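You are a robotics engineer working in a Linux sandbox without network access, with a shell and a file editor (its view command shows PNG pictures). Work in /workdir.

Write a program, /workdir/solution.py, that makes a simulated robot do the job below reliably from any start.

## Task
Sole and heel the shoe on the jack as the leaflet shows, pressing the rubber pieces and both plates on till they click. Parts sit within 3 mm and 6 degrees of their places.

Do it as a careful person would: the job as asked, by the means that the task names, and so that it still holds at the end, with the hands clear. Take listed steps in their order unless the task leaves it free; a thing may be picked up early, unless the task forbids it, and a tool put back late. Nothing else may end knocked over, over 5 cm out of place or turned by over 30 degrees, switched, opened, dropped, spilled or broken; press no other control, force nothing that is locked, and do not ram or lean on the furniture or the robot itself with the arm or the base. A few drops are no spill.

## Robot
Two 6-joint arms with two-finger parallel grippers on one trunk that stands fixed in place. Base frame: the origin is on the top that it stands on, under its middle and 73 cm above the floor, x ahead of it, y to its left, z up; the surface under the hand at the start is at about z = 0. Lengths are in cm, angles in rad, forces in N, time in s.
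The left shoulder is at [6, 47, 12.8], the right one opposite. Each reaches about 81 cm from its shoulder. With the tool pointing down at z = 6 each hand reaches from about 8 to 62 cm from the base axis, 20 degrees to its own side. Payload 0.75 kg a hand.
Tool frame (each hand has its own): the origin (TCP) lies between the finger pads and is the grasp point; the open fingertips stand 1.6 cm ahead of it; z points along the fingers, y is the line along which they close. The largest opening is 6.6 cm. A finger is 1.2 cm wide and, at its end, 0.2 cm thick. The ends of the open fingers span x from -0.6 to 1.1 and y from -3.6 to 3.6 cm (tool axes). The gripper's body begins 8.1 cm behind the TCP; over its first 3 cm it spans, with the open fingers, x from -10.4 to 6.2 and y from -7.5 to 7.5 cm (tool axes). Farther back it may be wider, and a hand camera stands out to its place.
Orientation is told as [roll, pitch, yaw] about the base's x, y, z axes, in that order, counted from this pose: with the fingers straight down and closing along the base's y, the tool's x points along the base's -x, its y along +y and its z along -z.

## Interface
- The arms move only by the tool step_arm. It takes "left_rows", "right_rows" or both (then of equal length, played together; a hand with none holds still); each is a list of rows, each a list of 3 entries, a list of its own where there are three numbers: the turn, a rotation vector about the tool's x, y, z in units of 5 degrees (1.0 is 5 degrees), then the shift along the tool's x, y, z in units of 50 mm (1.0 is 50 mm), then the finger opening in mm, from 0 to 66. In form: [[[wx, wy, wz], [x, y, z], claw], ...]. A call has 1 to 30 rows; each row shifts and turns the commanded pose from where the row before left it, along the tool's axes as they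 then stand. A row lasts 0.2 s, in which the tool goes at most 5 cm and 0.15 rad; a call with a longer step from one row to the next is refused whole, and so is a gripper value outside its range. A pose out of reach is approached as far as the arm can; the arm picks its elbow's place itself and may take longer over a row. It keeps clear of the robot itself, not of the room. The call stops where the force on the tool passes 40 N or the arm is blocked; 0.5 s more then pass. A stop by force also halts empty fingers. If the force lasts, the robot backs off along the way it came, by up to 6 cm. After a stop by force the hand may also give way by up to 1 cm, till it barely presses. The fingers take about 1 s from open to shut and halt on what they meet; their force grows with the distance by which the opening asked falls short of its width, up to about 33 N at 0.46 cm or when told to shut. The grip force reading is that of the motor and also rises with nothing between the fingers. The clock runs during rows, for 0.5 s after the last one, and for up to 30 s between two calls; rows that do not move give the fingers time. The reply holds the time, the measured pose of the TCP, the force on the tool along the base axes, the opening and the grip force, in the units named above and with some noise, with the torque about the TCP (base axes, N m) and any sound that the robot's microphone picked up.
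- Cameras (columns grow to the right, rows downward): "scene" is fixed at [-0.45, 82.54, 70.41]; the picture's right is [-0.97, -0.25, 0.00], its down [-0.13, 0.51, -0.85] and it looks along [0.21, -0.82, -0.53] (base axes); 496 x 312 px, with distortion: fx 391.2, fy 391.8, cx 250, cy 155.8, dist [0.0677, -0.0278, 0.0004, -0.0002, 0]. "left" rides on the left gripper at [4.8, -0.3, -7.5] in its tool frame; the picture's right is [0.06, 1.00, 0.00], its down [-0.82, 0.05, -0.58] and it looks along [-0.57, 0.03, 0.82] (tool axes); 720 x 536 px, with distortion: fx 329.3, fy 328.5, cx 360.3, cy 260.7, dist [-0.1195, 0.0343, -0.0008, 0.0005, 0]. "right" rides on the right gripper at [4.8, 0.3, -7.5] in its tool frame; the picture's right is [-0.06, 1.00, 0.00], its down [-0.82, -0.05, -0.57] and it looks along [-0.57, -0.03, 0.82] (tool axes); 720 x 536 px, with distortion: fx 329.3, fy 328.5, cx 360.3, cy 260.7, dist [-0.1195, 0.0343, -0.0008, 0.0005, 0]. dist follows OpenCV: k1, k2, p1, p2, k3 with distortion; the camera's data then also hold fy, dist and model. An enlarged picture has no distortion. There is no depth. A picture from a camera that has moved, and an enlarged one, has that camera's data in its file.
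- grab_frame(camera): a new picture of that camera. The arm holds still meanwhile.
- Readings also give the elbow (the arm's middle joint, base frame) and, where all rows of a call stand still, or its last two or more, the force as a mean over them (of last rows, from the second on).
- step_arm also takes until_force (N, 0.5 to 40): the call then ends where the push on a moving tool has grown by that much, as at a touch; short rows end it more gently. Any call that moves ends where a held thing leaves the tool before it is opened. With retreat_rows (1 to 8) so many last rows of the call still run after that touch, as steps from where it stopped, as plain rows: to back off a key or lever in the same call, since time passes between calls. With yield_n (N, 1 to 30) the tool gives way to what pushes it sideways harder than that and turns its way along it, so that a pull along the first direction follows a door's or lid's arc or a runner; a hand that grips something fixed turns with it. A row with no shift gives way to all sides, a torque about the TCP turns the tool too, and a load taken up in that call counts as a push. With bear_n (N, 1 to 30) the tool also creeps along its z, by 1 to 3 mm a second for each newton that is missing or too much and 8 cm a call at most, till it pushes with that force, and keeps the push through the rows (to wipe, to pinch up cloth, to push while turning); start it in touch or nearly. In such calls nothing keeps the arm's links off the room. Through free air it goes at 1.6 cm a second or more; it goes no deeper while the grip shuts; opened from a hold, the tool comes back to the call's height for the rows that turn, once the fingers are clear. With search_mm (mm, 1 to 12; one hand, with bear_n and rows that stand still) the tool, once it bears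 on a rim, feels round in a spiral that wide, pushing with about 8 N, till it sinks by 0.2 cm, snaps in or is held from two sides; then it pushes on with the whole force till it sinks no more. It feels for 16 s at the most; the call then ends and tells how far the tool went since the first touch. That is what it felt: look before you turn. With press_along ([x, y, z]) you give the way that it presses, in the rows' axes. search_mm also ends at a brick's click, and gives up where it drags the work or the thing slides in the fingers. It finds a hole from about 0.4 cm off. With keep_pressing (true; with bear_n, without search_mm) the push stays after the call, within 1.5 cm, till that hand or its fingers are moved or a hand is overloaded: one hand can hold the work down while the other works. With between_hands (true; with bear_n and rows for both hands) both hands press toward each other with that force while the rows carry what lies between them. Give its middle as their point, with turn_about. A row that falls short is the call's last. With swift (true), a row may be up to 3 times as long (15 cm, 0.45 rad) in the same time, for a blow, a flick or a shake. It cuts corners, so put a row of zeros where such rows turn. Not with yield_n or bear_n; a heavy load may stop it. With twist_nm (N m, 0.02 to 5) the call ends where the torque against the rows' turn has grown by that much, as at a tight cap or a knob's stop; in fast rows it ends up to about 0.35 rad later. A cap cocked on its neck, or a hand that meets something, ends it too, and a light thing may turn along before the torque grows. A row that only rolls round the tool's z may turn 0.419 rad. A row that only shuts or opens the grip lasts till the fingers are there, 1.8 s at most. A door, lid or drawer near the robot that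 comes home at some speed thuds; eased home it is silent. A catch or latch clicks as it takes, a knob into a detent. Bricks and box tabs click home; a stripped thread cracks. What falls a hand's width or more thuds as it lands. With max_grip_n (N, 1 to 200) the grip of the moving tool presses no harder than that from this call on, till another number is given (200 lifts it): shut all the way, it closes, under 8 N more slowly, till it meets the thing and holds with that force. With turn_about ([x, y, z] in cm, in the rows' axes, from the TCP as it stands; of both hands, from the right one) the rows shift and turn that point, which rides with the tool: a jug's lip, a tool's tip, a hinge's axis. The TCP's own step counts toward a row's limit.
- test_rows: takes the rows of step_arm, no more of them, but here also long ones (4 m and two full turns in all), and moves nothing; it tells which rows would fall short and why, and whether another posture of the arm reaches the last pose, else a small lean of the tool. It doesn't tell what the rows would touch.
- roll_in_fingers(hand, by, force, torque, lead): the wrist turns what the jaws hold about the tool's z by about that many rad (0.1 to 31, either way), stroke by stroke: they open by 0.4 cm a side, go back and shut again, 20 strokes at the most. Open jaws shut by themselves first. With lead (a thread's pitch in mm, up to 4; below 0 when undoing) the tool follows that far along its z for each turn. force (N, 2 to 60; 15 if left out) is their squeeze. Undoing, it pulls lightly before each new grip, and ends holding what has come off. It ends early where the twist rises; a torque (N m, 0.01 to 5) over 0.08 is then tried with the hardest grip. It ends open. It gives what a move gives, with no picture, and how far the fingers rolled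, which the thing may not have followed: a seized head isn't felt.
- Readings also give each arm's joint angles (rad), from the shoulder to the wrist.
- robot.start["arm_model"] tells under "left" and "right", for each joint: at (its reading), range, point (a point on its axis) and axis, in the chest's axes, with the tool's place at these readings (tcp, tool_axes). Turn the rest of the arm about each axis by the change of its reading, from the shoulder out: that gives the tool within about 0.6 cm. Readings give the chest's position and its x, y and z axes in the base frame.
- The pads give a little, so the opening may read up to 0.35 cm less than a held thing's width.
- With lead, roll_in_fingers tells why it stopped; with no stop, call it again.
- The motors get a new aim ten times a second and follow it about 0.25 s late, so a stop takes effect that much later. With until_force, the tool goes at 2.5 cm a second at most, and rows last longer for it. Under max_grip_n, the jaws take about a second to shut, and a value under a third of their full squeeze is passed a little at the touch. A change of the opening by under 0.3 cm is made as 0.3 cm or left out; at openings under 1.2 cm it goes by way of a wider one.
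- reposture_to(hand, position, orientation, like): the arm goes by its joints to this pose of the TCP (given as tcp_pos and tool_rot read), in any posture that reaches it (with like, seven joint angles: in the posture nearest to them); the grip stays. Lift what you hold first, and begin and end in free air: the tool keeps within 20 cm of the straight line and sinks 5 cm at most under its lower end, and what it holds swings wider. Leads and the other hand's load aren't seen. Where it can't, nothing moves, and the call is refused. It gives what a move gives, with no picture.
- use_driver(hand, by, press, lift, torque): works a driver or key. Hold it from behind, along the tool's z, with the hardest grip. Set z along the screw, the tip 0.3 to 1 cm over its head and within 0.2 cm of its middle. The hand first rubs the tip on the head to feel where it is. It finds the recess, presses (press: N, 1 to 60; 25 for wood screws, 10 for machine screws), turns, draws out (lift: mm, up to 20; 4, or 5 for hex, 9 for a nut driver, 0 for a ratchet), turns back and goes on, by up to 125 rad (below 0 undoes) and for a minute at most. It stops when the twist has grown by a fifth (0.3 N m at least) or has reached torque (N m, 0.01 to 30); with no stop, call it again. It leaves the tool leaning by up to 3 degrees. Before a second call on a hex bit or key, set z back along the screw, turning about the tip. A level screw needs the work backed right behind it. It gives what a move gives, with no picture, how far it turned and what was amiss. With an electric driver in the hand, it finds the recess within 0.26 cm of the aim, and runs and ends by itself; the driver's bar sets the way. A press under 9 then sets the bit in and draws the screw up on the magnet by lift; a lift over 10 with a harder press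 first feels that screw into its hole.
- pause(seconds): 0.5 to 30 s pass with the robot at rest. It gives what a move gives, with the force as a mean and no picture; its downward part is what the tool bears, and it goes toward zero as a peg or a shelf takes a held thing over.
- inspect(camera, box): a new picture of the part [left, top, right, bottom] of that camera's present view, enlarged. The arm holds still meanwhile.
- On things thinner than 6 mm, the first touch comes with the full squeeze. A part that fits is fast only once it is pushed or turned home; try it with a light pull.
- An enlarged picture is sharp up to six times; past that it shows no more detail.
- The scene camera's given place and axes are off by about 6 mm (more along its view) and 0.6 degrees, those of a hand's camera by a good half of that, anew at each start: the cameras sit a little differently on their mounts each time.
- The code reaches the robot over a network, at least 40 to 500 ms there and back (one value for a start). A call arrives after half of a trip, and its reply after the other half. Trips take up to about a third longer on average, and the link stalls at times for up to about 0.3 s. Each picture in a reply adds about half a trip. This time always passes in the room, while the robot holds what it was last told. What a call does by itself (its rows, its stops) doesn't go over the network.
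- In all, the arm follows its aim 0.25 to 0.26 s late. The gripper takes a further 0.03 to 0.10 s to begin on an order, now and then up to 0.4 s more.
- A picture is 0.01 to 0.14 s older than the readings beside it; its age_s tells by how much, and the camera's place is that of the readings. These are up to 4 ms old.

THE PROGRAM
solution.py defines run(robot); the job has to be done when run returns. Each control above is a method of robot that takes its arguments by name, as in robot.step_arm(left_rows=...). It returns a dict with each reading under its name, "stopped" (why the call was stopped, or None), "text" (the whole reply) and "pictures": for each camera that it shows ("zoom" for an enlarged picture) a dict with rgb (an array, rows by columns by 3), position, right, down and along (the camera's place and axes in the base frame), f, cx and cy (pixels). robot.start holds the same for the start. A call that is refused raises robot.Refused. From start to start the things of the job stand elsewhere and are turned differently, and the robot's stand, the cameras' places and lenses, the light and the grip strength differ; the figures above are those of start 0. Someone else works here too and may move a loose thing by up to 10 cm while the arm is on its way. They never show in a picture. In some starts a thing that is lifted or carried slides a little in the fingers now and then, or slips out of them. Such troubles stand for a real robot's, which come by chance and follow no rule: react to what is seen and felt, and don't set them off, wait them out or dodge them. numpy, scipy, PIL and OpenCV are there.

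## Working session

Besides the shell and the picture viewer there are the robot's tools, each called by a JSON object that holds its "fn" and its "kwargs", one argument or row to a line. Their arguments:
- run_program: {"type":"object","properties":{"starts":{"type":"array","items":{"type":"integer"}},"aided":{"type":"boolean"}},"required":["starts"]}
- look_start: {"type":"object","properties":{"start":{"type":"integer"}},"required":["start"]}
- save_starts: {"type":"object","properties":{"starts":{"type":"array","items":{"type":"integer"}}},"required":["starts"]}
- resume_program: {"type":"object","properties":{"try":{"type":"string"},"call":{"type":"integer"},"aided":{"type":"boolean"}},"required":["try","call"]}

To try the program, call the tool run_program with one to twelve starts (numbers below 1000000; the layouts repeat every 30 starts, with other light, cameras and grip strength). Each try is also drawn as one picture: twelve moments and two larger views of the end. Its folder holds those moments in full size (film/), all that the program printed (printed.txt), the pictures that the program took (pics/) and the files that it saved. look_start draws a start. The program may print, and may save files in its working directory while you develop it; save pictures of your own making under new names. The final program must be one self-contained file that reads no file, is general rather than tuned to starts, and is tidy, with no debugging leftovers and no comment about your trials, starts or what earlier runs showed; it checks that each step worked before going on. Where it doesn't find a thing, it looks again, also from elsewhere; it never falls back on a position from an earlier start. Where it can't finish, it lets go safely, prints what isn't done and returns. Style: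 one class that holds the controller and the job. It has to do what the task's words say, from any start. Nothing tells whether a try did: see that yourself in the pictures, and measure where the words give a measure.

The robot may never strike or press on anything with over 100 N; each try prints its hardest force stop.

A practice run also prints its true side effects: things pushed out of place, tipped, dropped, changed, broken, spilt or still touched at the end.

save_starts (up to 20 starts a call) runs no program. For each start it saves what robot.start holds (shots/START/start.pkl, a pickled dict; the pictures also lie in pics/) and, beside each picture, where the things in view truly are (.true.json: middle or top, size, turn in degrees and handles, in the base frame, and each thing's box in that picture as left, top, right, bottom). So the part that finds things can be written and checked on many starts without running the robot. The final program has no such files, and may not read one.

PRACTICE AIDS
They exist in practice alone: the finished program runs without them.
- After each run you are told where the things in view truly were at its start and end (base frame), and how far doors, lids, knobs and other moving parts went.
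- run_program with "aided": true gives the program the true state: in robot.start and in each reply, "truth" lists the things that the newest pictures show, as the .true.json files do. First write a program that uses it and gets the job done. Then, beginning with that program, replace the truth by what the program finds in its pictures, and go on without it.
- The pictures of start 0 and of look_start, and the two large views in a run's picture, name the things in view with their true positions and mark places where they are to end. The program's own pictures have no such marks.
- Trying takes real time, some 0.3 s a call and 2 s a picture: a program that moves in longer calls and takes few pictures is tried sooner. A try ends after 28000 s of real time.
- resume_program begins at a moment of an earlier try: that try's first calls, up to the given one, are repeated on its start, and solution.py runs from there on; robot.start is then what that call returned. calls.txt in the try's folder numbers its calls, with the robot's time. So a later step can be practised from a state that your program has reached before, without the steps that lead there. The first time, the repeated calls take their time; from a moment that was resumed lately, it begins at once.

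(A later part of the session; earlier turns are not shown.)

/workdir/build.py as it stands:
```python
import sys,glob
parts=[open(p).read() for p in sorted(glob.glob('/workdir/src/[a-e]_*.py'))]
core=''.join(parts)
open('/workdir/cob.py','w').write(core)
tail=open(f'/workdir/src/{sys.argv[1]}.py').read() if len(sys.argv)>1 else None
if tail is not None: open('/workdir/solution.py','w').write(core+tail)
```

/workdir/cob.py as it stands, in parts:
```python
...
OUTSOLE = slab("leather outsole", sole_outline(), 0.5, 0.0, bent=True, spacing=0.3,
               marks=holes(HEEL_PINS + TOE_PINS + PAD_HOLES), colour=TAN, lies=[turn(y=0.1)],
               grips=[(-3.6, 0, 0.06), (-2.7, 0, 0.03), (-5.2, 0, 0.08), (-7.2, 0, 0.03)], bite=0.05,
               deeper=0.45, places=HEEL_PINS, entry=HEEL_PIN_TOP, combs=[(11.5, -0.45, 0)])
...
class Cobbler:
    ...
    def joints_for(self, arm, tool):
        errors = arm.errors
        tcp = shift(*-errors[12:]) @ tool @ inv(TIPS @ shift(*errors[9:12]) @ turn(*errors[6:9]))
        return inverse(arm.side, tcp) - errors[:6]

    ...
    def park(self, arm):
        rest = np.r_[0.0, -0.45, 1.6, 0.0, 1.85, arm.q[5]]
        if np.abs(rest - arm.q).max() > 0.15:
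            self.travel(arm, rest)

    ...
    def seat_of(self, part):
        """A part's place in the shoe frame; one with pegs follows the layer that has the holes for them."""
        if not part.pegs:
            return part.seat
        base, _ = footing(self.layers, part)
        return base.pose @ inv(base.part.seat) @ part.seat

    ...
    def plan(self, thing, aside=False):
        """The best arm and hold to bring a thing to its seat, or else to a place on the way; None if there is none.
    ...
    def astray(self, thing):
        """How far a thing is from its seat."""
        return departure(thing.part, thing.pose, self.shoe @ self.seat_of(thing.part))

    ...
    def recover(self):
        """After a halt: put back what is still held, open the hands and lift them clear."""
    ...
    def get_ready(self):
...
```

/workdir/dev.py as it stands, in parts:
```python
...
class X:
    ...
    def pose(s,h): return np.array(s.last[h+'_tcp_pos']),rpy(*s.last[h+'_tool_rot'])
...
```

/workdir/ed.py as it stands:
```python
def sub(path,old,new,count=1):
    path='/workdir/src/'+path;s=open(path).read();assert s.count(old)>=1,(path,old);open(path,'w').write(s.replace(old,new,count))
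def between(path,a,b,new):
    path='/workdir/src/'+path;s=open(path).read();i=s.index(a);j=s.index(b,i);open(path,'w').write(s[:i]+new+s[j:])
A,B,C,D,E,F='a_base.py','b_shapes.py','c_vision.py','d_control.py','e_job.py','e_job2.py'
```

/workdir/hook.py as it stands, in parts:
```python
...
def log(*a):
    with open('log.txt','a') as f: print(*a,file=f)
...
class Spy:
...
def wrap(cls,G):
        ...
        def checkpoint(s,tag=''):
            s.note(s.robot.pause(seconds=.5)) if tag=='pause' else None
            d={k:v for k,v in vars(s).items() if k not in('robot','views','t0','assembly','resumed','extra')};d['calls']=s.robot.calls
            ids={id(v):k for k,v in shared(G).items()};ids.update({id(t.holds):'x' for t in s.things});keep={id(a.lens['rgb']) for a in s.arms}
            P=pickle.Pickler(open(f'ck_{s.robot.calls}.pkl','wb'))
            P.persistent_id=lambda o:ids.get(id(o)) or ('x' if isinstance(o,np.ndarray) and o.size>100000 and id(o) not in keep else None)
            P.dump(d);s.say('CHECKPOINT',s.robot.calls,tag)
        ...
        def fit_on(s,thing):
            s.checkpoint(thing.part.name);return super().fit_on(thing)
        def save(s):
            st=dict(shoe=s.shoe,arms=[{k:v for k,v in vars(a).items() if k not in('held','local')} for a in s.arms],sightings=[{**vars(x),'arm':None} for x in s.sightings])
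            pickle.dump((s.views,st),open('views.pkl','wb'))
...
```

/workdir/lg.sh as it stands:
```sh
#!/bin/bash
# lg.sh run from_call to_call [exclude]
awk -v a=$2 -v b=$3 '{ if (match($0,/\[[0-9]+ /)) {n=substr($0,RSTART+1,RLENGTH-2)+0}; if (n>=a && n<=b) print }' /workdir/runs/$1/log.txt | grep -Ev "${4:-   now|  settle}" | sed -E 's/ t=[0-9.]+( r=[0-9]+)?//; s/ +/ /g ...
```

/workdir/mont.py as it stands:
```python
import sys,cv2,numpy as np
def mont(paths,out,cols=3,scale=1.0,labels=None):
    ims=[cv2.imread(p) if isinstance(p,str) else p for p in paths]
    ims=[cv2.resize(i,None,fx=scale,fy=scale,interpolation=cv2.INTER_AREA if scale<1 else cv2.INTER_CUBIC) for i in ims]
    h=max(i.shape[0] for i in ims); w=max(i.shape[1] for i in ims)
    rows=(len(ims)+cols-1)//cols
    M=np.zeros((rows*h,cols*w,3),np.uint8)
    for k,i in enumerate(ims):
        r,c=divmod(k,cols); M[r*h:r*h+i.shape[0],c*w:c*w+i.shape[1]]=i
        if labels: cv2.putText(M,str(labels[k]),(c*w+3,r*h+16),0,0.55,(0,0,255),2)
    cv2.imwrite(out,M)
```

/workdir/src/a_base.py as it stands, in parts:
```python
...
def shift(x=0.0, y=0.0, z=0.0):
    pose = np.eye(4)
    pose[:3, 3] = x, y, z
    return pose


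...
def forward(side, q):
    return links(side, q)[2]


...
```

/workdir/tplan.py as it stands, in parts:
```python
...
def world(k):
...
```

```bash
cd /workdir && cat > src/x_first.py <<'EOF'


import sys; sys.path.insert(0,'/workdir')
import hook,traceback,os,time,glob
def run(robot):
    c=hook.wrap(Cobbler,globals())(robot);bad=[]
    start=os.getcwd().split('_start')[1].split('_')[0]
    stamp=lambda:os.path.getmtime('/workdir/reload.txt')
    seen=[stamp()]
    def reload():
        if stamp()==seen[0]: return False
        seen[0]=stamp();G=globals()
        exec(compile(''.join(open(f).read() for f in sorted(glob.glob('/workdir/src/[c-e]_*.py'))),'reloaded','exec'),G)
        c.__class__=hook.wrap(G['Cobbler'],G)
        exec(open('/workdir/reload.txt').read(),G,dict(c=c,start=start,bad=bad));hook.log('RELOADED');return True
    order=[[int(x) for x in l.split()[1:]] for l in open('/workdir/order.txt') if l.split()[:1]==[start]] or [range(11)]
    try:
        c.get_ready()
        for k in order[0]:
            t=c.things[k]
            while not (t.done or (3<=k<=8 and any(3<=b<=8 for b in bad)) or 2 in bad or k in bad):
                reload()
                try: c.fit_on(t)
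                except Exception:
                    hook.log(traceback.format_exc());c.halts=0;c.save();c.checkpoint('fail');hook.log('WAITING')
                    t0=time.time()
                    while stamp()==seen[0] and time.time()-t0<float(open('/workdir/wait.txt').read()): time.sleep(2)
                    if not reload(): bad.append(k)
                    c.recover()
        c.checkpoint('end')
        c.recover();[c.park(a) for a in c.arms]
        print('finished' if not bad else ('failed',bad))
    except Exception: hook.log(traceback.format_exc());print('crashed',bad)
    finally: c.save()
EOF
echo "" > reload.txt; echo "" > order.txt; echo 600 > wait.txt; python build.py x_first
```

```text
(no output)
```

{"fn": "run_program", "kwargs": {
  "starts": [44,53]
}}

```text
start 44: the program ran to its end; ended at 189 s after 49 calls; force stops 0; side effects: none; picture: runs/033_start44/film.png
truly, at the start (base frame, cm): steel shank middle [46.5, 28.9, 0.3], turned -98.0 degrees; cork filler middle [32.4, 24.2, 2.0], turned -79.0 degrees; leather outsole middle [14.5, 24.3, 2.3], turned -42.0 degrees; brown heel lift middle [18.9, -31.4, 2.1], turned -84.0 degrees; tan heel lift middle [28.2, -30.4, 2.1], turned -84.0 degrees; brown heel lift middle [29.3, -39.5, 2.1], turned -84.0 degrees; tan heel lift middle [19.9, -40.5, 2.1], turned -84.0 degrees; rubber heel piece middle [20.9, -49.7, 2.1], turned -84.0 degrees; brass heel plate middle [30.0, -46.0, 1.8], turned -84.0 degrees; steel toe plate middle [30.7, -51.7, 2.0], turned -84.0 degrees; rubber grip pad middle [34.1, 15.1, 1.8], turned -79.0 degrees; lasted shoe middle [27.5, -6.0, 10.3], turned -90.0 degrees; leaflet middle [54.8, -30.5, 13.3], turned -81.0 degrees; heel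 parts board middle [24.6, -40.2, 0.9], turned -84.0 degrees; sole parts board middle [26.2, 24.5, 1.8], turned -79.0 degrees
truly, at the end (base frame, cm): steel shank middle [46.5, 28.9, 0.3], turned -98.0 degrees; cork filler middle [32.4, 24.2, 2.0], turned -79.0 degrees; leather outsole middle [14.5, 24.3, 2.3], turned -42.0 degrees; brown heel lift middle [18.9, -31.4, 2.1], turned -84.0 degrees; tan heel lift middle [28.2, -30.4, 2.1], turned -84.0 degrees; brown heel lift middle [29.3, -39.5, 2.1], turned -84.0 degrees; tan heel lift middle [19.9, -40.5, 2.1], turned -84.0 degrees; rubber heel piece middle [20.9, -49.7, 2.1], turned -84.0 degrees; brass heel plate middle [30.0, -46.0, 1.8], turned -84.0 degrees; steel toe plate middle [30.7, -51.7, 2.0], turned -84.0 degrees; rubber grip pad middle [34.1, 15.1, 1.8], turned -79.0 degrees; heel parts board middle [24.6, -40.2, 0.9], turned -84.0 degrees; leaflet middle [54.8, -30.5, 13.3], turned -81.0 degrees; sole parts board middle [26.2, 24.5, 1.8], turned -79.0 degrees
('failed', [0, 1, 2])

start 53: the program ran to its end; ended at 185 s after 51 calls; force stops 0; side effects: none; picture: runs/033_start53/film.png
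truly, at the start (base frame, cm): steel shank middle [46.2, 25.7, 0.3], turned -170.0 degrees; cork filler middle [29.7, 21.7, 2.0], turned -94.0 degrees; leather outsole middle [11.0, 21.6, 2.3], turned -28.0 degrees; brown heel lift middle [17.8, -30.5, 2.1], turned -77.0 degrees; tan heel lift middle [27.0, -28.4, 2.1], turned -77.0 degrees; brown heel lift middle [29.0, -37.4, 2.1], turned -77.0 degrees; tan heel lift middle [19.9, -39.5, 2.1], turned -77.0 degrees; rubber heel piece middle [22.0, -48.5, 2.1], turned -77.0 degrees; brass heel plate middle [30.5, -43.8, 1.8], turned -77.0 degrees; steel toe plate middle [31.9, -49.4, 2.0], turned -77.0 degrees; rubber grip pad middle [29.1, 12.6, 1.8], turned -94.0 degrees; leaflet middle [49.0, -29.0, 13.3], turned -90.0 degrees; lasted shoe middle [27.5, -6.0, 10.3], turned -90.0 degrees; heel parts board middle [24.5, -38.6, 0.9], turned -77.0 degrees; sole parts board middle [23.8, 23.7, 1.8], turned -94.0 degrees
truly, at the end (base frame, cm): steel shank middle [46.2, 25.7, 0.3], turned -170.0 degrees; cork filler middle [29.7, 21.7, 2.0], turned -94.0 degrees; leather outsole middle [11.0, 21.6, 2.3], turned -28.0 degrees; brown heel lift middle [17.8, -30.5, 2.1], turned -77.0 degrees; tan heel lift middle [27.0, -28.4, 2.1], turned -77.0 degrees; brown heel lift middle [29.0, -37.4, 2.1], turned -77.0 degrees; tan heel lift middle [19.9, -39.5, 2.1], turned -77.0 degrees; rubber heel piece middle [22.0, -48.5, 2.1], turned -77.0 degrees; brass heel plate middle [30.5, -43.8, 1.8], turned -77.0 degrees; steel toe plate middle [31.9, -49.4, 2.0], turned -77.0 degrees; rubber grip pad middle [29.1, 12.6, 1.8], turned -94.0 degrees; heel parts board middle [24.5, -38.6, 0.9], turned -77.0 degrees; leaflet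 middle [49.0, -29.0, 13.3], turned -90.0 degrees; sole parts board middle [23.8, 23.7, 1.8], turned -94.0 degrees
('failed', [0, 1, 2])
```

```bash
cd /workdir; grep -A14 Traceback runs/033_start44/log.txt | head -24 | cut -c1-160
```

```text
Traceback (most recent call last):
  File "solution.py", line 2057, in run
    try: c.fit_on(t)
         ~~~~~~~~^^^
  File "/workdir/hook.py", line 69, in fit_on
    s.checkpoint(thing.part.name);return super().fit_on(thing)
                                         ~~~~~~~~~~~~~~^^^^^^^
  File "solution.py", line 1979, in fit_on
    part, unseated, trouble = thing.part, False, f"the {part.name} could not be brought to its seat"
                                                        ^^^^
UnboundLocalError: cannot access local variable 'part' where it is not associated with a value

[40 t=89 r=145] CHECKPOINT 40 fail
WAITING
[42 t=121 r=794] CHECKPOINT 42 cork filler
Traceback (most recent call last):
  File "solution.py", line 2057, in run
    try: c.fit_on(t)
         ~~~~~~~~^^^
  File "/workdir/hook.py", line 69, in fit_on
    s.checkpoint(thing.part.name);return super().fit_on(thing)
                                         ~~~~~~~~~~~~~~^^^^^^^
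  File "solution.py", line 1979, in fit_on
    part, unseated, trouble = thing.part, False, f"the {part.name} could not be brought to its seat"
```

```bash
cd /workdir && echo 0 > wait.txt && cat > /tmp/e3.py <<'EOF'
from ed import *
sub(F,'''        part, unseated, trouble = thing.part, False, f"the {part.name} could not be brought to its seat"
''','''        part, unseated = thing.part, False
        trouble = f"the {part.name} could not be brought to its seat"
''')
EOF
PYTHONPATH=. python /tmp/e3.py && python build.py x_first && cat > smoke.py <<'EOF'
"""offline smoke test: perfect vision, ideal arm, no contact"""
import sys,tplan,cob,time,traceback
from tplan import *
rng=np.random.default_rng(0)
def good(view,part,guess,*a):
    return Record(pose=guess,information=np.eye(6)*1e3,seen=.9,support=.9 if rng.random()>.1 else .6,colour=.9,merit=.9)
for n in ('fit','judge','recognise'): setattr(cob,n,good)
cob.polish=lambda v,p,b,s:b
def make(k,verbose):
    c=world(k)
    if verbose: c.say=lambda *a:print(*a) if not a[0].startswith('   ') else None
    def follow(arm,path,*a,**kw):
        arm.q=np.array(path[-1]);arm.read=forward(arm.side,arm.q);arm.aim=arm.q;send(arm,[]);return True
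    def send(arm,rows,**kw):
        arm.gap=arm.opening if arm.opening>0 or c.want is None else c.want;return True
    c.want=None;c.follow=follow;c.send=send;c.take_command=lambda arm:None
    pick=c.pick
    def pick2(thing,plan):
        c.want=plan.width-.1;pick(thing,plan)
    c.pick=pick2
    let=c.let_go
    def let2(arm):
        t=arm.held.thing;let(arm);c.want=None
        if c.astray(t)<3: t.pose=c.shoe@c.seat_of(t.part)
        else: t.pose=shift(z=-t.pose[2,3])@t.pose
    c.let_go=let2
    press=c.press
    def press2(t): press(t);c.clicked=True;return True
    c.press=press2
    class Rb:
        start=c.robot.start;Refused=KeyError
        def inspect(s,camera,box):
            p=s.start['pictures'][camera];return dict(text='',pictures=dict(zoom=p))
    c.robot=Rb()
    photo=c.photo
    def photo2(*a,**k):
        v=photo(*a,**k);v.n=0;return v
    c.photo=photo2
    return c
if __name__=='__main__':
  for k in map(int,sys.argv[1:]):
    c=make(k,False);halts=[];c.say=lambda *a:halts.append(str(a[1])) if a[0] in('HALT','nudge') else None
    t0=time.time()
    try:
        for a in c.arms: c.park(a)
        for t in c.things:
            if t.pose is not None: c.fit_on(t)
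        c.recover();[c.park(a) for a in c.arms]
        print(k,'ok',halts,'%.0fs'%(time.time()-t0),flush=True)
    except Exception: print(k,halts,traceback.format_exc()[-900:],flush=True)
EOF
(timeout 280 python smoke.py 14 > /tmp/t1.txt 2>&1 & timeout 280 python smoke.py 20 > /tmp/t2.txt 2>&1; wait); cat /tmp/t1.txt /tmp/t2.txt
```

```text
14 ok ['the leather outsole cannot be brought to its place as it is held', 'the leather outsole cannot be brought to its place as it is held', 'right', 'right'] 55s
20 ['the steel toe plate cannot be brought to its place as it is held', 'there is no hold on the steel toe plate', 'there is no hold on the steel toe plate', 'there is no hold on the steel toe plate', 'there is no hold on the steel toe plate', 'there is no hold on the steel toe plate', 'there is no hold on the steel toe plate', 'there is no hold on the steel toe plate', 'there is no hold on the steel toe plate', 'there is no hold on the steel toe plate', 'there is no hold on the steel toe plate', 'there is no hold on the steel toe plate', 'there is no hold on the steel toe plate', 'there is no hold on the steel toe plate', 'there is no hold on the steel toe plate', 'there is no hold on the steel toe plate'] Traceback (most recent call last):
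  File "/workdir/smoke.py", line 47, in <module>
    if t.pose is not None: c.fit_on(t)
                           ~~~~~~~~^^^
  File "/workdir/cob.py", line 2002, in fit_on
    raise Halt(trouble)
cob.Halt: there is no hold on the steel toe plate
```

```bash
cd /workdir && cat > /tmp/s2.py <<'EOF'
import sys;sys.path.insert(0,'/workdir')
from smoke import *
for k,i in((14,2),(20,10)):
    c=make(k,False);c.say=lambda *a:print(*a) if a[0] in('HALT','plan','thread','hold','at part') else None
    over=c.over
    def over2(arm,seat,h):
        try: return over(arm,seat,h)
        except Halt: print('   q',c.joints_for(arm,c.shoe@shift(z=h)@seat@inv(arm.held.pose)),h,arm.held.pose[:3,3]);raise KeyError
    c.over=over2
    for a in c.arms: c.park(a)
    if i==10: c.layers.append(Record(part=OUTSOLE,pose=OUTSOLE.seat))
    try: c.fit_on(c.things[i])
    except KeyError: pass
EOF
python /tmp/s2.py 2>&1 | cut -c1-170 | tail -30; sed -n 48,83p src/a_base.py | grep -A8 "def in_range"
```

```text
plan leather outsole left cost 0.09 tilt 0 [-3.633  0.284 -1.181] w 5.60 
at part ground 1.71 [-0.    -0.    -0.    -0.075  0.068  0.438] [0.3 0.4 0. ]
hold 0 sup 0.90 seen 0.90 [-0.   -0.75  0.   -0.    0.    0.  ] None
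   q [ 1.202  0.883  0.442 -0.138  2.223 -0.377] 4.48 [-2.505 -0.512 -2.88 ]
plan steel toe plate right cost 0.07 tilt 0 [ 0.    -0.257  0.1  ] w 2.71 
at part ground 1.10 [-0.   0.   0.   0.  -0.   0.2] [-0.7 -0.6 -0.2]
hold 0 sup 0.90 seen 0.90 [0. 0. 0. 0. 0. 0.] None
hold 0 sup 0.90 seen 0.90 [0. 0. 0. 0. 0. 0.] None
hold 0 sup 0.90 seen 0.90 [0. 0. 0. 0. 0. 0.] None
thread [0.5 0. ] miss 0.8 entry 0.42 [ 0.5   -0.    -0.285  0.5   -0.    -0.285] [-0.7 -0.6 -0.2]
hold 0 sup 0.90 seen 0.90 [0. 0. 0. 0. 0. 0.] [0.415 0.415]
hold 0 sup 0.90 seen 0.90 [0. 0. 0. 0. 0. 0.] [0.415 0.415]
thread [-0.  0.] miss 0.0 entry 0.42 [-0.     0.    -0.285 -0.     0.    -0.285] [-0.7 -0.6 -0.2]
```

{"fn": "run_program", "kwargs": {
  "starts": [44,53]
}}

```text
start 44: the program ran to its end; ended at 959 s after 548 calls; force stops 0; side effects: none; picture: runs/034_start44/film.png
truly, at the start (base frame, cm): steel shank middle [46.5, 28.9, 0.3], turned -98.0 degrees; cork filler middle [32.4, 24.2, 2.0], turned -79.0 degrees; leather outsole middle [14.5, 24.3, 2.3], turned -42.0 degrees; brown heel lift middle [18.9, -31.4, 2.1], turned -84.0 degrees; tan heel lift middle [28.2, -30.4, 2.1], turned -84.0 degrees; brown heel lift middle [29.3, -39.5, 2.1], turned -84.0 degrees; tan heel lift middle [19.9, -40.5, 2.1], turned -84.0 degrees; rubber heel piece middle [20.9, -49.7, 2.1], turned -84.0 degrees; brass heel plate middle [30.0, -46.0, 1.8], turned -84.0 degrees; steel toe plate middle [30.7, -51.7, 2.0], turned -84.0 degrees; rubber grip pad middle [34.1, 15.1, 1.8], turned -79.0 degrees; lasted shoe middle [27.5, -6.0, 10.3], turned -90.0 degrees; leaflet middle [54.8, -30.5, 13.3], turned -81.0 degrees; heel parts board middle [24.6, -40.2, 0.9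], turned -84.0 degrees; sole parts board middle [26.2, 24.5, 1.8], turned -79.0 degrees
truly, at the end (base frame, cm): steel shank middle [27.9, -4.1, 13.9], turned -90.0 degrees; cork filler middle [27.4, -11.9, 14.8], turned -90.0 degrees; leather outsole middle [27.5, -6.0, 14.4], turned -90.0 degrees; brown heel lift middle [27.5, 3.0, 15.0], turned -90.0 degrees; tan heel lift middle [27.5, 3.0, 14.5], turned -90.0 degrees; brown heel lift middle [27.6, 3.0, 14.0], turned -90.0 degrees; tan heel lift middle [36.6, -28.4, 0.3], turned 60.0 degrees; rubber heel piece middle [20.9, -49.7, 2.1], turned -84.0 degrees; brass heel plate middle [30.0, -46.0, 1.8], turned -84.0 degrees; steel toe plate middle [27.0, -17.0, 15.7], turned -91.0 degrees; rubber grip pad middle [27.4, -11.6, 15.5], turned -90.0 degrees; heel parts board middle [24.6, -40.2, 0.9], turned -84.0 degrees; leaflet middle [54.8, -30.5, 13.3], turned -81.0 degrees; sole parts board middle [26.2, 24.5, 1.8], turned -79.0 degrees
('failed', [6])

start 53: the program ran to its end; ended at 1572 s after 1101 calls; force stops 1, the hardest at 40 N; side effects: none; picture: runs/034_start53/film.png
truly, at the start (base frame, cm): steel shank middle [46.2, 25.7, 0.3], turned -170.0 degrees; cork filler middle [29.7, 21.7, 2.0], turned -94.0 degrees; leather outsole middle [11.0, 21.6, 2.3], turned -28.0 degrees; brown heel lift middle [17.8, -30.5, 2.1], turned -77.0 degrees; tan heel lift middle [27.0, -28.4, 2.1], turned -77.0 degrees; brown heel lift middle [29.0, -37.4, 2.1], turned -77.0 degrees; tan heel lift middle [19.9, -39.5, 2.1], turned -77.0 degrees; rubber heel piece middle [22.0, -48.5, 2.1], turned -77.0 degrees; brass heel plate middle [30.5, -43.8, 1.8], turned -77.0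 degrees; steel toe plate middle [31.9, -49.4, 2.0], turned -77.0 degrees; rubber grip pad middle [29.1, 12.6, 1.8], turned -94.0 degrees; leaflet middle [49.0, -29.0, 13.3], turned -90.0 degrees; lasted shoe middle [27.5, -6.0, 10.3], turned -90.0 degrees; heel parts board middle [24.5, -38.6, 0.9], turned -77.0 degrees; sole parts board middle [23.8, 23.7, 1.8], turned -94.0 degrees
truly, at the end (base frame, cm): steel shank middle [27.9, -4.1, 13.9], turned -90.0 degrees; cork filler middle [27.4, -11.8, 14.8], turned -90.0 degrees; leather outsole middle [27.5, -5.9, 14.4], turned -90.0 degrees; brown heel lift middle [27.5, 3.0, 15.0], turned -90.0 degrees; tan heel lift middle [27.5, 3.0, 15.5], turned -90.0 degrees; brown heel lift middle [27.5, 3.0, 14.0], turned -90.0 degrees; tan heel lift middle [27.5, 3.0, 14.5], turned -90.0 degrees; rubber heel piece middle [27.5, 3.0, 16.1], turned -90.0 degrees; brass heel plate middle [27.6, 5.0, 16.3], turned -90.0 degrees; steel toe plate middle [31.8, -49.2, 2.0], turned -76.0 degrees; rubber grip pad middle [27.4, -11.6, 15.5], turned -91.0 degrees; heel parts board middle [24.4, -38.6, 0.9], turned -77.0 degrees; leaflet middle [49.0, -29.0, 13.3], turned -90.0 degrees; sole parts board middle [23.8, 23.7, 1.8], turned -94.0 degrees
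('failed', [10])
```

```bash
cd /workdir; cat > ov.sh <<'EOF'
#!/bin/bash
# overview of a run
grep -E "${2:-CHECKPOINT|HALT|thread|nudge|felt|heard|stopped|robot.s body|Error|plan|at part|gripped}" runs/$1/log.txt | sed -E 's/ r=[0-9]+//; s/ +/ /g; s/\b0\./\./g; s/([0-9]\.[0-9]{2})[0-9]+/\1/g; s/(\.[0-9]{2})[0-9]+/\1/g; s/\[ /[/g; s/ \]/]/g' | cut -c1-${3:-125}
EOF
chmod +x ov.sh; ./ov.sh 034_start44
```

```text
[40 t=90] CHECKPOINT 40 steel shank
[40 t=90] plan steel shank left cost 1.11 tilt 0 [.01 -. -.02] w 1.40 
[47 t=139] HALT the steel shank has moved
[51 t=146] plan steel shank left cost 1.18 tilt 0 [.01 -. -.02] w 1.40 
[63 t=167] at part ground -.31 [.00 .01 .00 -.33 .18 -.14] [2.3 -.9 7.6]
[65 t=169] gripped 1.29 1.4 [.00 -. . .02 .10 -.02] [-4.2 1.7 2.5]
[98 t=214] CHECKPOINT 98 cork filler
[98 t=214] plan cork filler left cost 1.34 tilt 34 [-.38 -. .38] w 4.79 
[109 t=236] at part ground 1.06 [-.00 -.00 -.00 .00 -.17 .25] [-5.6 7.5 -.1]
[110 t=237] gripped 4.68 4.79 [-.00 -.00 -.00 .01 .00 -.04] [-5.5 8. .1]
 [112 t=243.1] step_arm ['heard: thud', 'stopped in row 11 (left hand): the held thing left the tool; the commanded pose is n
[112 t=243] HALT the cork filler has slipped out
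[117 t=250] plan cork filler left cost 1.37 tilt 34 [-.38 -. .38] w 4.79 
[129 t=274] at part ground .14 [.00 -.00 -.01 -.06 .21 .11] [-5.6 3.4 7.6]
[131 t=277] gripped 4.68 4.79 [.00 .00 -.00 -.11 .04 .02] [-.1 1.2 3.3]
[167 t=337] CHECKPOINT 167 leather outsole
[167 t=337] plan leather outsole left cost .11 tilt 0 [-3.63 .28 -1.18] w 5.60 
[178 t=361] at part ground 1.06 [.00 -. .00 .01 .07 .42] [-1.5 .5 6.5]
[179 t=363] gripped 5.55 5.60 [-.00 -. -.00 -.02 -.02 .05] [-2.8 2.6 4.8]
[193 t=384] thread [. .] miss .3 entry 3.08 [.03 .00 2.54 .03 .00 2.53] [9. -15. 2.7]
[204 t=398] CHECKPOINT 204 brown heel lift
[204 t=398] plan brown heel lift right cost .22 tilt 14 [.22 . .21] w 6.16 
[216 t=423] at part ground 1.18 [-.00 .00 -.00 -.14 -.27 .39] [-4. -.7 1.7]
[218 t=426] gripped 6.03 6.16 [.00 . -.00 -.03 -.05 -.08] [-4. -.4 .6]
[230 t=446] thread [. .] miss .8 entry 2.58 [-.19 .03 2.46 -.19 .04 2.43] [6.6 14.7 5.9]
[239 t=458] thread [.09 -.01] miss .7 entry 2.58 [.06 -.01 2.01 .06 -.00 2.01] [-1.2 -2.6 1.5]
[245 t=466] CHECKPOINT 245 tan heel lift
[245 t=466] plan tan heel lift right cost .22 tilt 14 [.22 . .21] w 6.16 
[257 t=487] at part ground 1.13 [-.00 .00 -.00 -.02 -.05 .45] [1.2 .2 5.5]
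[258 t=489] gripped 6.03 6.16 [. -.00 -.00 .03 -.01 .02] [.2 .1 6.]
[270 t=506] thread [. .] miss .8 entry 2.08 [-.01 .06 1.52 -.01 .05 1.52] [7.4 15.4 2.2]
[276 t=513] CHECKPOINT 276 brown heel lift
[276 t=513] plan brown heel lift right cost .37 tilt 14 [.22 . .21] w 6.16 
[288 t=536] at part ground 1.08 [.00 -.00 -.00 .13 .03 .52] [-7.2 -5. 1.8]
[289 t=538] gripped 6.03 6.16 [. -. -. -.04 -.04 -.01] [-4.4 -2.5 1.3]
[303 t=557] thread [. .] miss 1.3 entry 1.58 [-.08 .06 .28 -.08 .05 .31] [7.9 17.6 3.6]
[309 t=563] CHECKPOINT 309 tan heel lift
[313 t=572] HALT there is no hold on the steel toe plate
[321 t=590] HALT there is no hold on the steel toe plate
[329 t=608] HALT there is no hold on the steel toe plate
[337 t=626] HALT there is no hold on the steel toe plate
[345 t=644] HALT there is no hold on the steel toe plate
 return self.nudge(thing)
 File "solution.py", line 1621, in nudge
 self.say("HALT", why)
 if s.halts>s.most: raise RuntimeError('dev: too many halts')
RuntimeError: dev: too many halts
[345 t=644] CHECKPOINT 345 fail
[349 t=657] CHECKPOINT 349 rubber grip pad
[349 t=657] plan rubber grip pad left cost .80 tilt 34 [.25 -. .38] w 5.38 
[366 t=684] at part ground .83 [-. -.00 .00 .04 .11 .16] [-2.2 .9 3.1]
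[367 t=685] gripped 4.68 5.38 [.00 .00 .00 -.03 -.01 .00] [-.5 .9 1.]
[380 t=705] thread [.5 .] miss .9 entry .50 [.60 -.02 .28 .60 -.01 .08] [2. -4.9 7.7]
[391 t=721] thread [.44 .00] miss .6 entry .50 [.58 .07 .37 .58 .06 .36] [2.7 -3.9 9.]
[402 t=736] thread [-.09 -.02] miss .7 entry .50 [-.15 -.01 .68 -.15 -.01 .74] [6.6 -9.9 2.4]
[409 t=745] thread [.48 -.02] miss .8 entry .50 [.58 -.01 .56 .57 -.01 .70] [-4.4 7.4 2.6]
[420 t=760] thread [-.05 -.01] miss 2.8 entry .50 [-.02 -.02 .14 -.02 -.02 .16] [-8.1 12.5 -3.2]
 [435 t=785.1] step_arm ['heard: snap']
[437 t=788] CHECKPOINT 437 steel toe plate
[442 t=795] nudge right [. . 1.2 . . .] cost 3.57 opening 4.3 [-. -.56 -.82]
[451 t=815] nudged [.00 -.02 1.19 .12 .27 .04] [4.9 8.4 14.2]
[455 t=821] plan tan heel lift right cost 1.59 tilt 7 [.98 .00 .16] w 6.13 ('via', array([41., -40., .]), False)
[468 t=848] at part ground 1.14 [.00 -.01 -. -.11 -.04 .51] [-5.4 -1.7 -.8]
[469 t=849] gripped 6.03 6.13 [.00 -. .00 -.04 .01 -.02] [-5. -2. .5]
[477 t=864] HALT the steel toe plate is not where it was
[483 t=873] plan steel toe plate right cost .69 tilt 0 [. -.25 .1] w 2.71 
[494 t=888] felt -.08
[497 t=893] at part ground 1.14 [-.00 -.00 -. .05 .13 .24] [.1 .8 5.5]
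[498 t=894] gripped 2.64 2.71 [-. . -. .02 . .04] [1. .5 8.2]
[509 t=910] thread [.5 .] miss .4 entry .42 [.58 -.06 .36 .59 -.06 .36] [3.8 6.4 8.1]
[520 t=923] thread [-.04 .03] miss 1.9 entry .42 [-.11 .10 .43 -.11 .10 .45] [4.2 6.1 9.7]
[526 t=930] thread [.01 -.01] miss 1.0 entry .42 [-.08 .04 .36 -.08 .04 .41] [1.8 3. 17.5]
[533 t=938] thread [.09 -.08] miss .7 entry .42 [.11 -.08 .25 .11 -.08 .24] [-2.1 -1. 13.3]
 [543 t=951.2] step_arm ['heard: snap']
[545 t=954] CHECKPOINT 545 end
```

```bash
cd /workdir && ./ov.sh 034_start53 "CHECKPOINT|HALT|thread|nudge|felt|heard|stopped|robot.s body|Error" 118; grep -E "CHECKPOINT" runs/034_start53/log.txt | sed -E 's/\].*//' | tr '\n' ' '
```

```text
[44 t=89] CHECKPOINT 44 steel shank
[94 t=185] CHECKPOINT 94 cork filler
[143 t=261] CHECKPOINT 143 leather outsole
[167 t=304] thread [. .] miss .9 entry 3.08 [.07 .03 2.18 .07 .04 2.16] [9.4 -16.8 3.3]
[177 t=312] CHECKPOINT 177 brown heel lift
[200 t=352] thread [. .] miss .7 entry 2.58 [.04 .00 1.85 .04 .01 1.86] [1.2 1.8 4.3]
[206 t=359] CHECKPOINT 206 tan heel lift
[208 t=363] nudge right [. . 1.2 . . .] cost 1.53 opening 4.3 [-. -.19 -.98]
 [214 t=378.9] step_arm ['stops so far: 1, the hardest at 40 N', 'stopped in row 7 (right hand): the force on the tool
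 [215 t=382.4] step_arm ["right hand out of reach, approached as far as the arm can: row 14 (row 14: the arm would mee
[215 t=382] nudged [-.00 -.02 1.13 .67 .45 .05] [6.6 7.4 14.1]
[242 t=422] thread [. .] miss 2.9 entry 2.08 [-.05 .05 1.92 -.05 .06 1.90] [6.3 12.8 3.1]
[249 t=430] thread [.06 -.06] miss .8 entry 2.08 [.10 -.06 1.24 .10 -.07 1.26] [-3.4 -5.3 .3]
[255 t=437] CHECKPOINT 255 brown heel lift
[279 t=477] thread [. .] miss .6 entry 1.58 [.00 .05 1.20 .00 .03 1.20] [5.9 13. 1.1]
[285 t=483] CHECKPOINT 285 tan heel lift
[315 t=528] thread [. .] miss .4 entry 1.08 [-.07 .04 .80 -.07 .04 .80] [.5 .8 3.6]
[321 t=533] CHECKPOINT 321 rubber heel piece
[323 t=539] nudge right [. . .8 . . .] cost .79 opening 3.9 [-.14 -.14 -.98]
[330 t=558] nudged [-.01 -.03 .79 .91 -.07 -.01] [13.2 -2.3 10.9]
[352 t=591] thread [.5 .] miss .8 entry .58 [.48 .00 .60 .48 .01 .57] [7.8 14.6 6.2]
[360 t=600] thread [.00 -.00] miss 1.0 entry .58 [-.01 -.03 .21 -.01 -.02 .18] [8. 18.1 4.2]
 [374 t=617.8] step_arm ['heard: snap', 'stops so far: 1, the hardest at 40 N']
[376 t=620] CHECKPOINT 376 brass heel plate
[387 t=634] felt -.04
[405 t=658] thread [.5 .] miss 2.9 entry .40 [.37 .05 .36 .39 .05 .34] [5.4 19.6 7.8]
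[412 t=664] thread [.05 -.02] miss .5 entry .40 [-.02 -.01 .21 -.03 -.01 .19] [5.2 22.2 6.8]
 [427 t=688.5] step_arm ['heard: snap', 'stops so far: 1, the hardest at 40 N']
[429 t=691] CHECKPOINT 429 rubber grip pad
[453 t=733] thread [.5 .] miss .3 entry .50 [.63 .04 .41 .63 .04 .47] [5.2 -9.2 9.7]
[461 t=742] thread [-.06 -.02] miss .7 entry .50 [-.06 .04 .52 -.06 .04 .57] [7.5 -13.7 3.3]
[469 t=750] thread [.00 -.08] miss .5 entry .50 [.14 .06 .48 .14 .08 .55] [5.1 -9.8 15.9]
[477 t=760] thread [-.04 -.14] miss .8 entry .50 [-.03 -.04 .45 -.03 -.05 .50] [.3 .3 7.5]
[483 t=767] thread [.03 -.14] miss .4 entry .50 [.15 -.03 .34 .15 -.03 .38] [6.2 -8.5 14.]
[494 t=780] thread [-.08 .01] miss .6 entry .50 [-.00 .04 .51 -.00 .04 .58] [1.8 -2.8 9.9]
[503 t=790] thread [.45 -.22] miss .9 entry .50 [.55 -.19 .42 .55 -.17 .47] [6.9 -13.6 5.2]
[510 t=796] thread [-.05 -.21] miss 1.0 entry .50 [-.05 -.21 .57 -.05 -.18 .61] [8. -13.7 5.7]
[516 t=803] thread [.03 -.15] miss 1.0 entry .50 [.24 -.20 .48 .24 -.23 .43] [6.2 -10.3 15.3]
[522 t=811] thread [-.04 -.10] miss .5 entry .50 [-.00 -.09 1.02 -.00 -.08 1.10] [3.1 -8.9 19.5]
[529 t=819] thread [.49 -.11] miss .7 entry .50 [.62 -.14 .60 .62 -.15 .66] [3.6 -6.5 12.6]
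[537 t=830] thread [.47 -.10] miss .3 entry .50 [.57 .02 .56 .57 .01 .62] [7.1 -9.3 15.6]
[538 t=831] HALT the rubber grip pad did not go onto its pins
[567 t=884] thread [.5 .] miss .7 entry .50 [.53 .01 .43 .53 .01 .51] [7.8 -13.6 6.]
[574 t=893] thread [-.01 -.00] miss .7 entry .50 [-.02 .08 .50 -.02 .09 .54] [4.9 -9.6 .7]
[580 t=899] thread [-.00 -.09] miss .7 entry .50 [.11 -.02 .19 .11 -.03 .21] [2.4 -3.2 7.2]
 [593 t=920.4] step_arm ['heard: snap', 'stops so far: 1, the hardest at 40 N']
[595 t=923] CHECKPOINT 595 steel toe plate
[597 t=927] HALT the steel toe plate is not where it was
[613 t=946] felt -.05
[632 t=971] thread [.5 .] miss .4 entry .42 [.53 .08 .27 .53 .08 .25] [2.2 1.5 17.5]
[641 t=983] thread [-.01 -.04] miss .5 entry .42 [-.12 -.02 .38 -.12 -.02 .42] [2.3 2.4 18.5]
[646 t=988] thread [.08 -.02] miss .9 entry .42 [.03 -.06 .40 .02 -.06 .42] [.6 .5 19.2]
[653 t=995] thread [.05 .08] miss .8 entry .42 [-.01 .15 .30 -.01 .15 .31] [1.1 .4 16.6]
[663 t=1006] thread [.13 .00] miss .4 entry .42 [.04 .11 .31 .03 .11 .29] [-1. -.1 15.7]
[674 t=1018] thread [.19 -.07] miss .8 entry .42 [.03 .11 .32 .04 .11 .30] [2.2 3.5 18.1]
[684 t=1028] thread [.73 -.17] miss .5 entry .42 [.67 -.10 .42 .69 -.10 .40] [3.7 8.1 7.4]
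[691 t=1034] thread [.20 -.13] miss .9 entry .42 [.03 -.10 .44 .05 -.10 .44] [4.8 7.5 7.9]
[697 t=1040] thread [.28 -.06] miss .8 entry .42 [.18 -.02 .36 .18 -.02 .40] [. 3. 20.3]
[703 t=1046] thread [-.01 .02] miss .8 entry .42 [-.18 .03 .35 -.18 .03 .38] [.6 1.5 16.3]
[710 t=1054] thread [.06 -.19] miss .8 entry .42 [.03 -.18 .37 .05 -.18 .36] [-.4 .5 19.5]
[716 t=1060] thread [-.04 -.18] miss 1.0 entry .42 [-.15 -.2 .39 -.14 -.2 .39] [-2.3 -.5 17.6]
[717 t=1062] HALT the steel toe plate did not go onto its pins
[736 t=1093] felt -.06
[750 t=1122] thread [.5 .] miss .8 entry .42 [.41 -.07 .31 .44 -.07 .30] [-.4 -.5 16.4]
[755 t=1129] thread [.03 .03] miss .9 entry .42 [-.04 .07 .46 -.05 .07 .47] [-.1 1. 18.]
[762 t=1137] thread [.10 -.04] miss .6 entry .42 [.14 -.02 .48 .13 -.02 .45] [-1. -.5 19.4]
[771 t=1147] thread [.01 -.05] miss .9 entry .42 [.01 -.01 .48 -.00 -.01 .50] [1.1 .8 21.5]
[781 t=1158] thread [-.07 -.10] miss 1.0 entry .42 [-.19 -.04 .49 -.19 -.04 .46] [-.7 -.9 16.2]
[787 t=1165] thread [.02 -.16] miss .7 entry .42 [.03 -.14 .48 .02 -.14 .49] [-.1 .6 21.]
[798 t=1178] thread [.61 .08] miss .7 entry .42 [.48 .13 .38 .48 .13 .38] [6.4 7.1 6.8]
[809 t=1191] thread [.15 .07] miss 2.0 entry .42 [.20 .13 .44 .21 .13 .37] [6.5 8.4 9.4]
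[819 t=1201] thread [.05 .07] miss .9 entry .42 [-.02 .13 .44 -.03 .13 .41] [4.5 8.1 8.7]
[826 t=1208] thread [-.03 -.13] miss .8 entry .42 [-.21 -.07 .43 -.20 -.07 .40] [4.8 11.4 7.9]
[831 t=1212] thread [.02 -.17] miss .2 entry .42 [.00 -.14 .42 .00 -.14 .39] [2. 2.7 21.]
[837 t=1219] thread [.14 .07] miss .5 entry .42 [.07 .15 .41 .06 .15 .39] [3.2 3.3 20.]
[838 t=1220] HALT the steel toe plate did not go onto its pins
[858 t=1252] felt -.03
[876 t=1286] thread [.5 .] miss 3.5 entry .42 [.45 -.02 .53 .47 -.02 .42] [5.8 7. 8.8]
[883 t=1295] thread [.01 .01] miss .7 entry .42 [. -.04 .42 .00 -.04 .38] [5.2 5.3 7.9]
[892 t=1305] thread [.01 .11] miss .7 entry .42 [.01 .26 .28 .01 .26 .26] [4.9 3.3 20.3]
[901 t=1314] thread [.01 .02] miss .7 entry .42 [-.13 .08 .38 -.14 .08 .34] [4. 3.2 18.4]
[912 t=1327] thread [.12 .02] miss 1.5 entry .42 [-.01 .17 .27 -.03 .17 .26] [4.7 3.9 18.6]
[919 t=1334] thread [.19 -.06] miss .8 entry .42 [.11 -.01 .33 .13 -.01 .31] [3.1 .2 17.8]
[928 t=1348] thread [.59 -.04] miss .8 entry .42 [.57 -.00 .20 .57 -.00 .19] [3.6 1.3 20.8]
[936 t=1359] thread [.05 -.01] miss .6 entry .42 [-.02 -.06 .28 -.07 -.06 .28] [5.4 3.8 21.1]
[947 t=1377] thread [.61 .07] miss .8 entry .42 [.55 .08 .55 .55 .08 .51] [1.6 1.5 22.5]
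[956 t=1389] thread [.11 .07] miss .6 entry .42 [.09 .15 .39 .09 .15 .38] [3.2 1.9 20.7]
[962 t=1396] thread [.04 -.00] miss .7 entry .42 [.03 .05 .38 .04 .05 .37] [1.6 1.4 19.9]
[968 t=1402] thread [.10 -.20] miss .8 entry .42 [.14 -.25 .41 .13 -.25 .41] [1.8 2.6 20.2]
[969 t=1404] HALT the steel toe plate did not go onto its pins
[989 t=1442] felt -.12
[1007 t=1466] thread [.5 .] miss 2.3 entry .42 [.37 -.04 .29 .39 -.04 .29] [-.1 1.5 17.6]
[1015 t=1475] thread [.05 .02] miss .4 entry .42 [.04 .01 .40 .05 .01 .44] [1.8 2.1 19.4]
[1021 t=1481] thread [-.00 -.02] miss .4 entry .42 [.03 .01 .39 .05 .01 .43] [-2. -1.3 19.9]
[1027 t=1487] thread [-.08 -.05] miss .9 entry .42 [-.10 -.07 .39 -.11 -.07 .42] [1.3 .7 21.1]
[1038 t=1499] thread [-.07 .08] miss 2.3 entry .42 [-.16 .24 .46 -.18 .24 .43] [6.6 9.8 9.9]
[1044 t=1505] thread [-.02 .00] miss .7 entry .42 [-.08 -.00 .36 -.08 -.00 .39] [1.4 1.2 19.8]
[1053 t=1514] thread [.59 -.15] miss 1.0 entry .42 [.64 -.11 .44 .65 -.11 .43] [1.7 5.2 9.8]
[1064 t=1526] thread [.03 -.16] miss .6 entry .42 [-.03 -.13 .43 -.02 -.13 .40] [5.2 8.6 7.9]
[1070 t=1532] thread [.03 .12] miss .4 entry .42 [-.03 .30 .38 -.03 .30 .36] [2. 3.5 20.5]
[1076 t=1538] thread [.01 .00] miss .8 entry .42 [-.03 -.00 .36 -.03 -.00 .4] [2.1 2.5 19.8]
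[1083 t=1546] thread [.04 .11] miss .5 entry .42 [-.00 .16 .38 -. .16 .37] [.4 1.8 17.3]
[1089 t=1552] thread [.20 -.13] miss .5 entry .42 [.09 -.15 .40 .10 -.15 .39] [-.4 .5 20.]
[1090 t=1554] HALT the steel toe plate did not go onto its pins
 (self.drop_in if thing.part.sunk else self.thread)(plan.arm, plan.seat)
 File "solution.py", line 1807, in thread
 self.say("HALT", why)
 if s.halts>s.most: raise RuntimeError('dev: too many halts')
RuntimeError: dev: too many halts
[1090 t=1554] CHECKPOINT 1090 fail
[1098 t=1568] CHECKPOINT 1098 end
[44 t=89 r=154 [94 t=185 r=294 [143 t=261 r=387 [177 t=312 r=495 [206 t=359 r=582 [255 t=437 r=746 [285 t=483 r=847 [321 t=533 r=960 [376 t=620 r=1148 [429 t=691 r=1284 [595 t=923 r=1880 [1090 t=1554 r=3209 [1098 t=1568 r=3232 
```

```bash
cd /workdir && ./lg.sh 034_start53 597 675 "   now|  settle|route|stops so" | cut -c1-150; cat sv.py | head -40
```

```text
[597] examine 135 steel toe plate merit .18 sup .22 seen 1.00 [ 15.033 -47.275 .545] slant 5.9
[597] HALT the steel toe plate is not where it was
[601] assign steel toe plate .81 [ 31.434 -49.469 1.515] 1
[601] plan steel toe plate right cost .72 tilt 0 [ . -.257 .1 ] w 2.71 
[603] examine 137 steel toe plate merit .84 sup .84 seen 1.00 [ 31.341 -49.415 1.726] slant 2.9
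[605] examine 138 steel toe plate merit .71 sup .76 seen 1.00 [ 31.346 -49.401 1.755] slant 2.9
[607] examine 139 steel toe plate merit .77 sup .82 seen 1.00 [ 31.309 -49.388 1.804] slant 1.7
[610] lower [-.003 .006 -.001 -.03 -.062 -.47 ] [-1.8 1.8 25.2]
[613] examine 140 steel toe plate merit .75 sup .82 seen 1.00 [ 31.337 -49.413 1.794] slant 2.1
[613] felt -.054
[616] lower [ .001 .004 -.001 -.127 -.099 -.113] [.6 .8 5.2]
[617] lower [ .001 .002 -.001 -.034 -.11 -.056] [1.4 .8 4.8]
[617] at part ground 1.00 [ .001 .002 -.001 -.03 -.106 .144] [1.4 .8 4.8]
[618] gripped 2.64 2.715 [ . . .004 .021 -. .03 ] [-1.9 1. 7.1]
[621] hold 141 sup .78 seen .86 [ .001 -.023 .001 .019 .006 -.061] None
[621] shoe 141 sup .83 seen .53 [-. . -.004 -.041 -.026 -.009]
[621] pins sup .28 seen 1.00 [ . -. .004 .028 -.012 -. ]
[624] hold 142 sup .81 seen .86 [ .001 .008 -.001 .014 -.002 -.028] None
[624] shoe 142 sup .73 seen .13 [ . -. -. -.008 -.001 -.003]
[631] lower [-.008 .003 -.002 -.071 .03 -.521] [ 2.2 1.5 17.5]
[632] hold 143 sup .74 seen .86 [-.006 -.005 .002 -.012 .001 -.025] None
[632] thread [.5 . ] miss .4 entry .42 [.534 .082 .276 .533 .082 .257] [ 2.2 1.5 17.5]
[635] hold 144 sup .68 seen .85 [-.007 .034 . .011 -.009 -.003] [.424 .406]
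[635] shoe 144 sup .72 seen .16 [ . -. -. -.017 .044 -.001]
[635] pins sup .00 seen .00 [-. . . . . .]
[640] lower [-.011 .007 -.003 -.013 -.112 -.679] [ 2.3 2.4 18.5]
[641] hold 145 sup .70 seen .85 [-.003 .021 .001 -.009 .005 -.002] [.424 .406]
[641] thread [-.017 -.041] miss .5 entry .42 [-.126 -.023 .385 -.12 -.023 .42 ] [ 2.3 2.4 18.5]
[644] hold 146 sup .72 seen .85 [-.004 -.002 .001 . .008 .001] [.424 .406]
[644] shoe 146 sup .85 seen .16 [ . . -. .008 -.051 -.003]
[644] pins sup .00 seen .00 [-. -. . . . -.]
[645] lower [-.008 .009 .003 .021 -.067 -.689] [ .6 .5 19.2]
[646] hold 147 sup .76 seen .85 [-.004 .017 . .007 .002 -.002] [.424 .406]
[646] thread [ .085 -.029] miss .9 entry .42 [ .03 -.061 .401 .021 -.061 .42 ] [ .6 .5 19.2]
[649] hold 148 sup .74 seen .86 [-.003 .003 -. .002 .002 -. ] [.424 .406]
[649] shoe 148 sup .72 seen .18 [-. -. . -.002 -.035 .003]
[649] pins sup .00 seen .00 [ . . -. . -. -.]
[652] lower [-.005 .006 .001 -.082 -.068 -.593] [ 1.1 .4 16.6]
[653] hold 149 sup .80 seen .86 [-.002 .011 .001 .007 .002 -.001] [.424 .406]
[653] thread [.052 .081] miss .8 entry .42 [-.012 .154 .306 -.018 .154 .318] [ 1.1 .4 16.6]
[656] hold 150 sup .80 seen .86 [-.002 .001 -. .001 -. -. ] [.424 .406]
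[656] shoe 150 sup .50 seen .10 [ . . . .009 -.019 -.001]
[662] lower [-.016 .006 .006 -.114 -.106 -.578] [-1. -.1 15.7]
[663] hold 151 sup .81 seen .86 [-.001 -.001 -.001 -.003 .004 . ] [.424 .406]
[663] thread [.139 .004] miss .4 entry .42 [.048 .116 .31 .037 .116 .294] [-1. -.1 15.7]
[666] hold 152 sup .79 seen .86 [ . -.001 .002 .003 .003 . ] [.424 .406]
[666] shoe 152 sup .87 seen .13 [ . . -. -.009 -.016 -.002]
[673] lower [-.012 .007 -.002 -.197 -.168 -.589] [ 2.2 3.5 18.1]
[674] hold 153 sup .79 seen .86 [-.001 .001 -.001 -.002 -.004 -. ] [.424 .406]
[674] thread [ .198 -.074] miss .8 entry .42 [.038 .113 .32 .045 .113 .306] [ 2.2 3.5 18.1]
"""sv.py run n n n ... : montage of views with the believed poses"""
from ld import *
from mont import mont
import sys
def show(v,dots=True):
    im=bgr(v)
    if dots:
        A=sketch(pieces=[(SHOE,SHOE.seat)] if not v.placed else [(LEAFLET_ORDER[k],m) for k,m in v.placed[:1]+v.placed[1:][-1:]]);draw(im,v,A,v.shoe,(0,255,0))
        if v.held: draw(im,v,P[v.held[0]],v.tool@v.held[1],(0,0,255))
        for p,m in zip(LEAFLET_ORDER,v.things):
            if m is not None and m[2,3]<10 and carry(inv(v.pose),m[:3,3])[2]>2: draw(im,v,p,m,(255,0,0))
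        for u in project(v,carry(v.tool,finger_model(v.gap).marks)): cv2.circle(im,tuple(int(x) for x in u),1,(0,255,255),-1)
    return im
if __name__=='__main__':
    V,st=load(sys.argv[1]);N=sys.argv[2:]
    mont([show(V[int(n.rstrip('r'))],not n.endswith('r')) for n in N],'v/a.png',2 if len(N)<5 else 3,1 if len(N)<5 else .85,N)
```

```bash
cd /workdir && python sv.py 034_start53 141 145r 147r 151r
```

```text
(no output)
```

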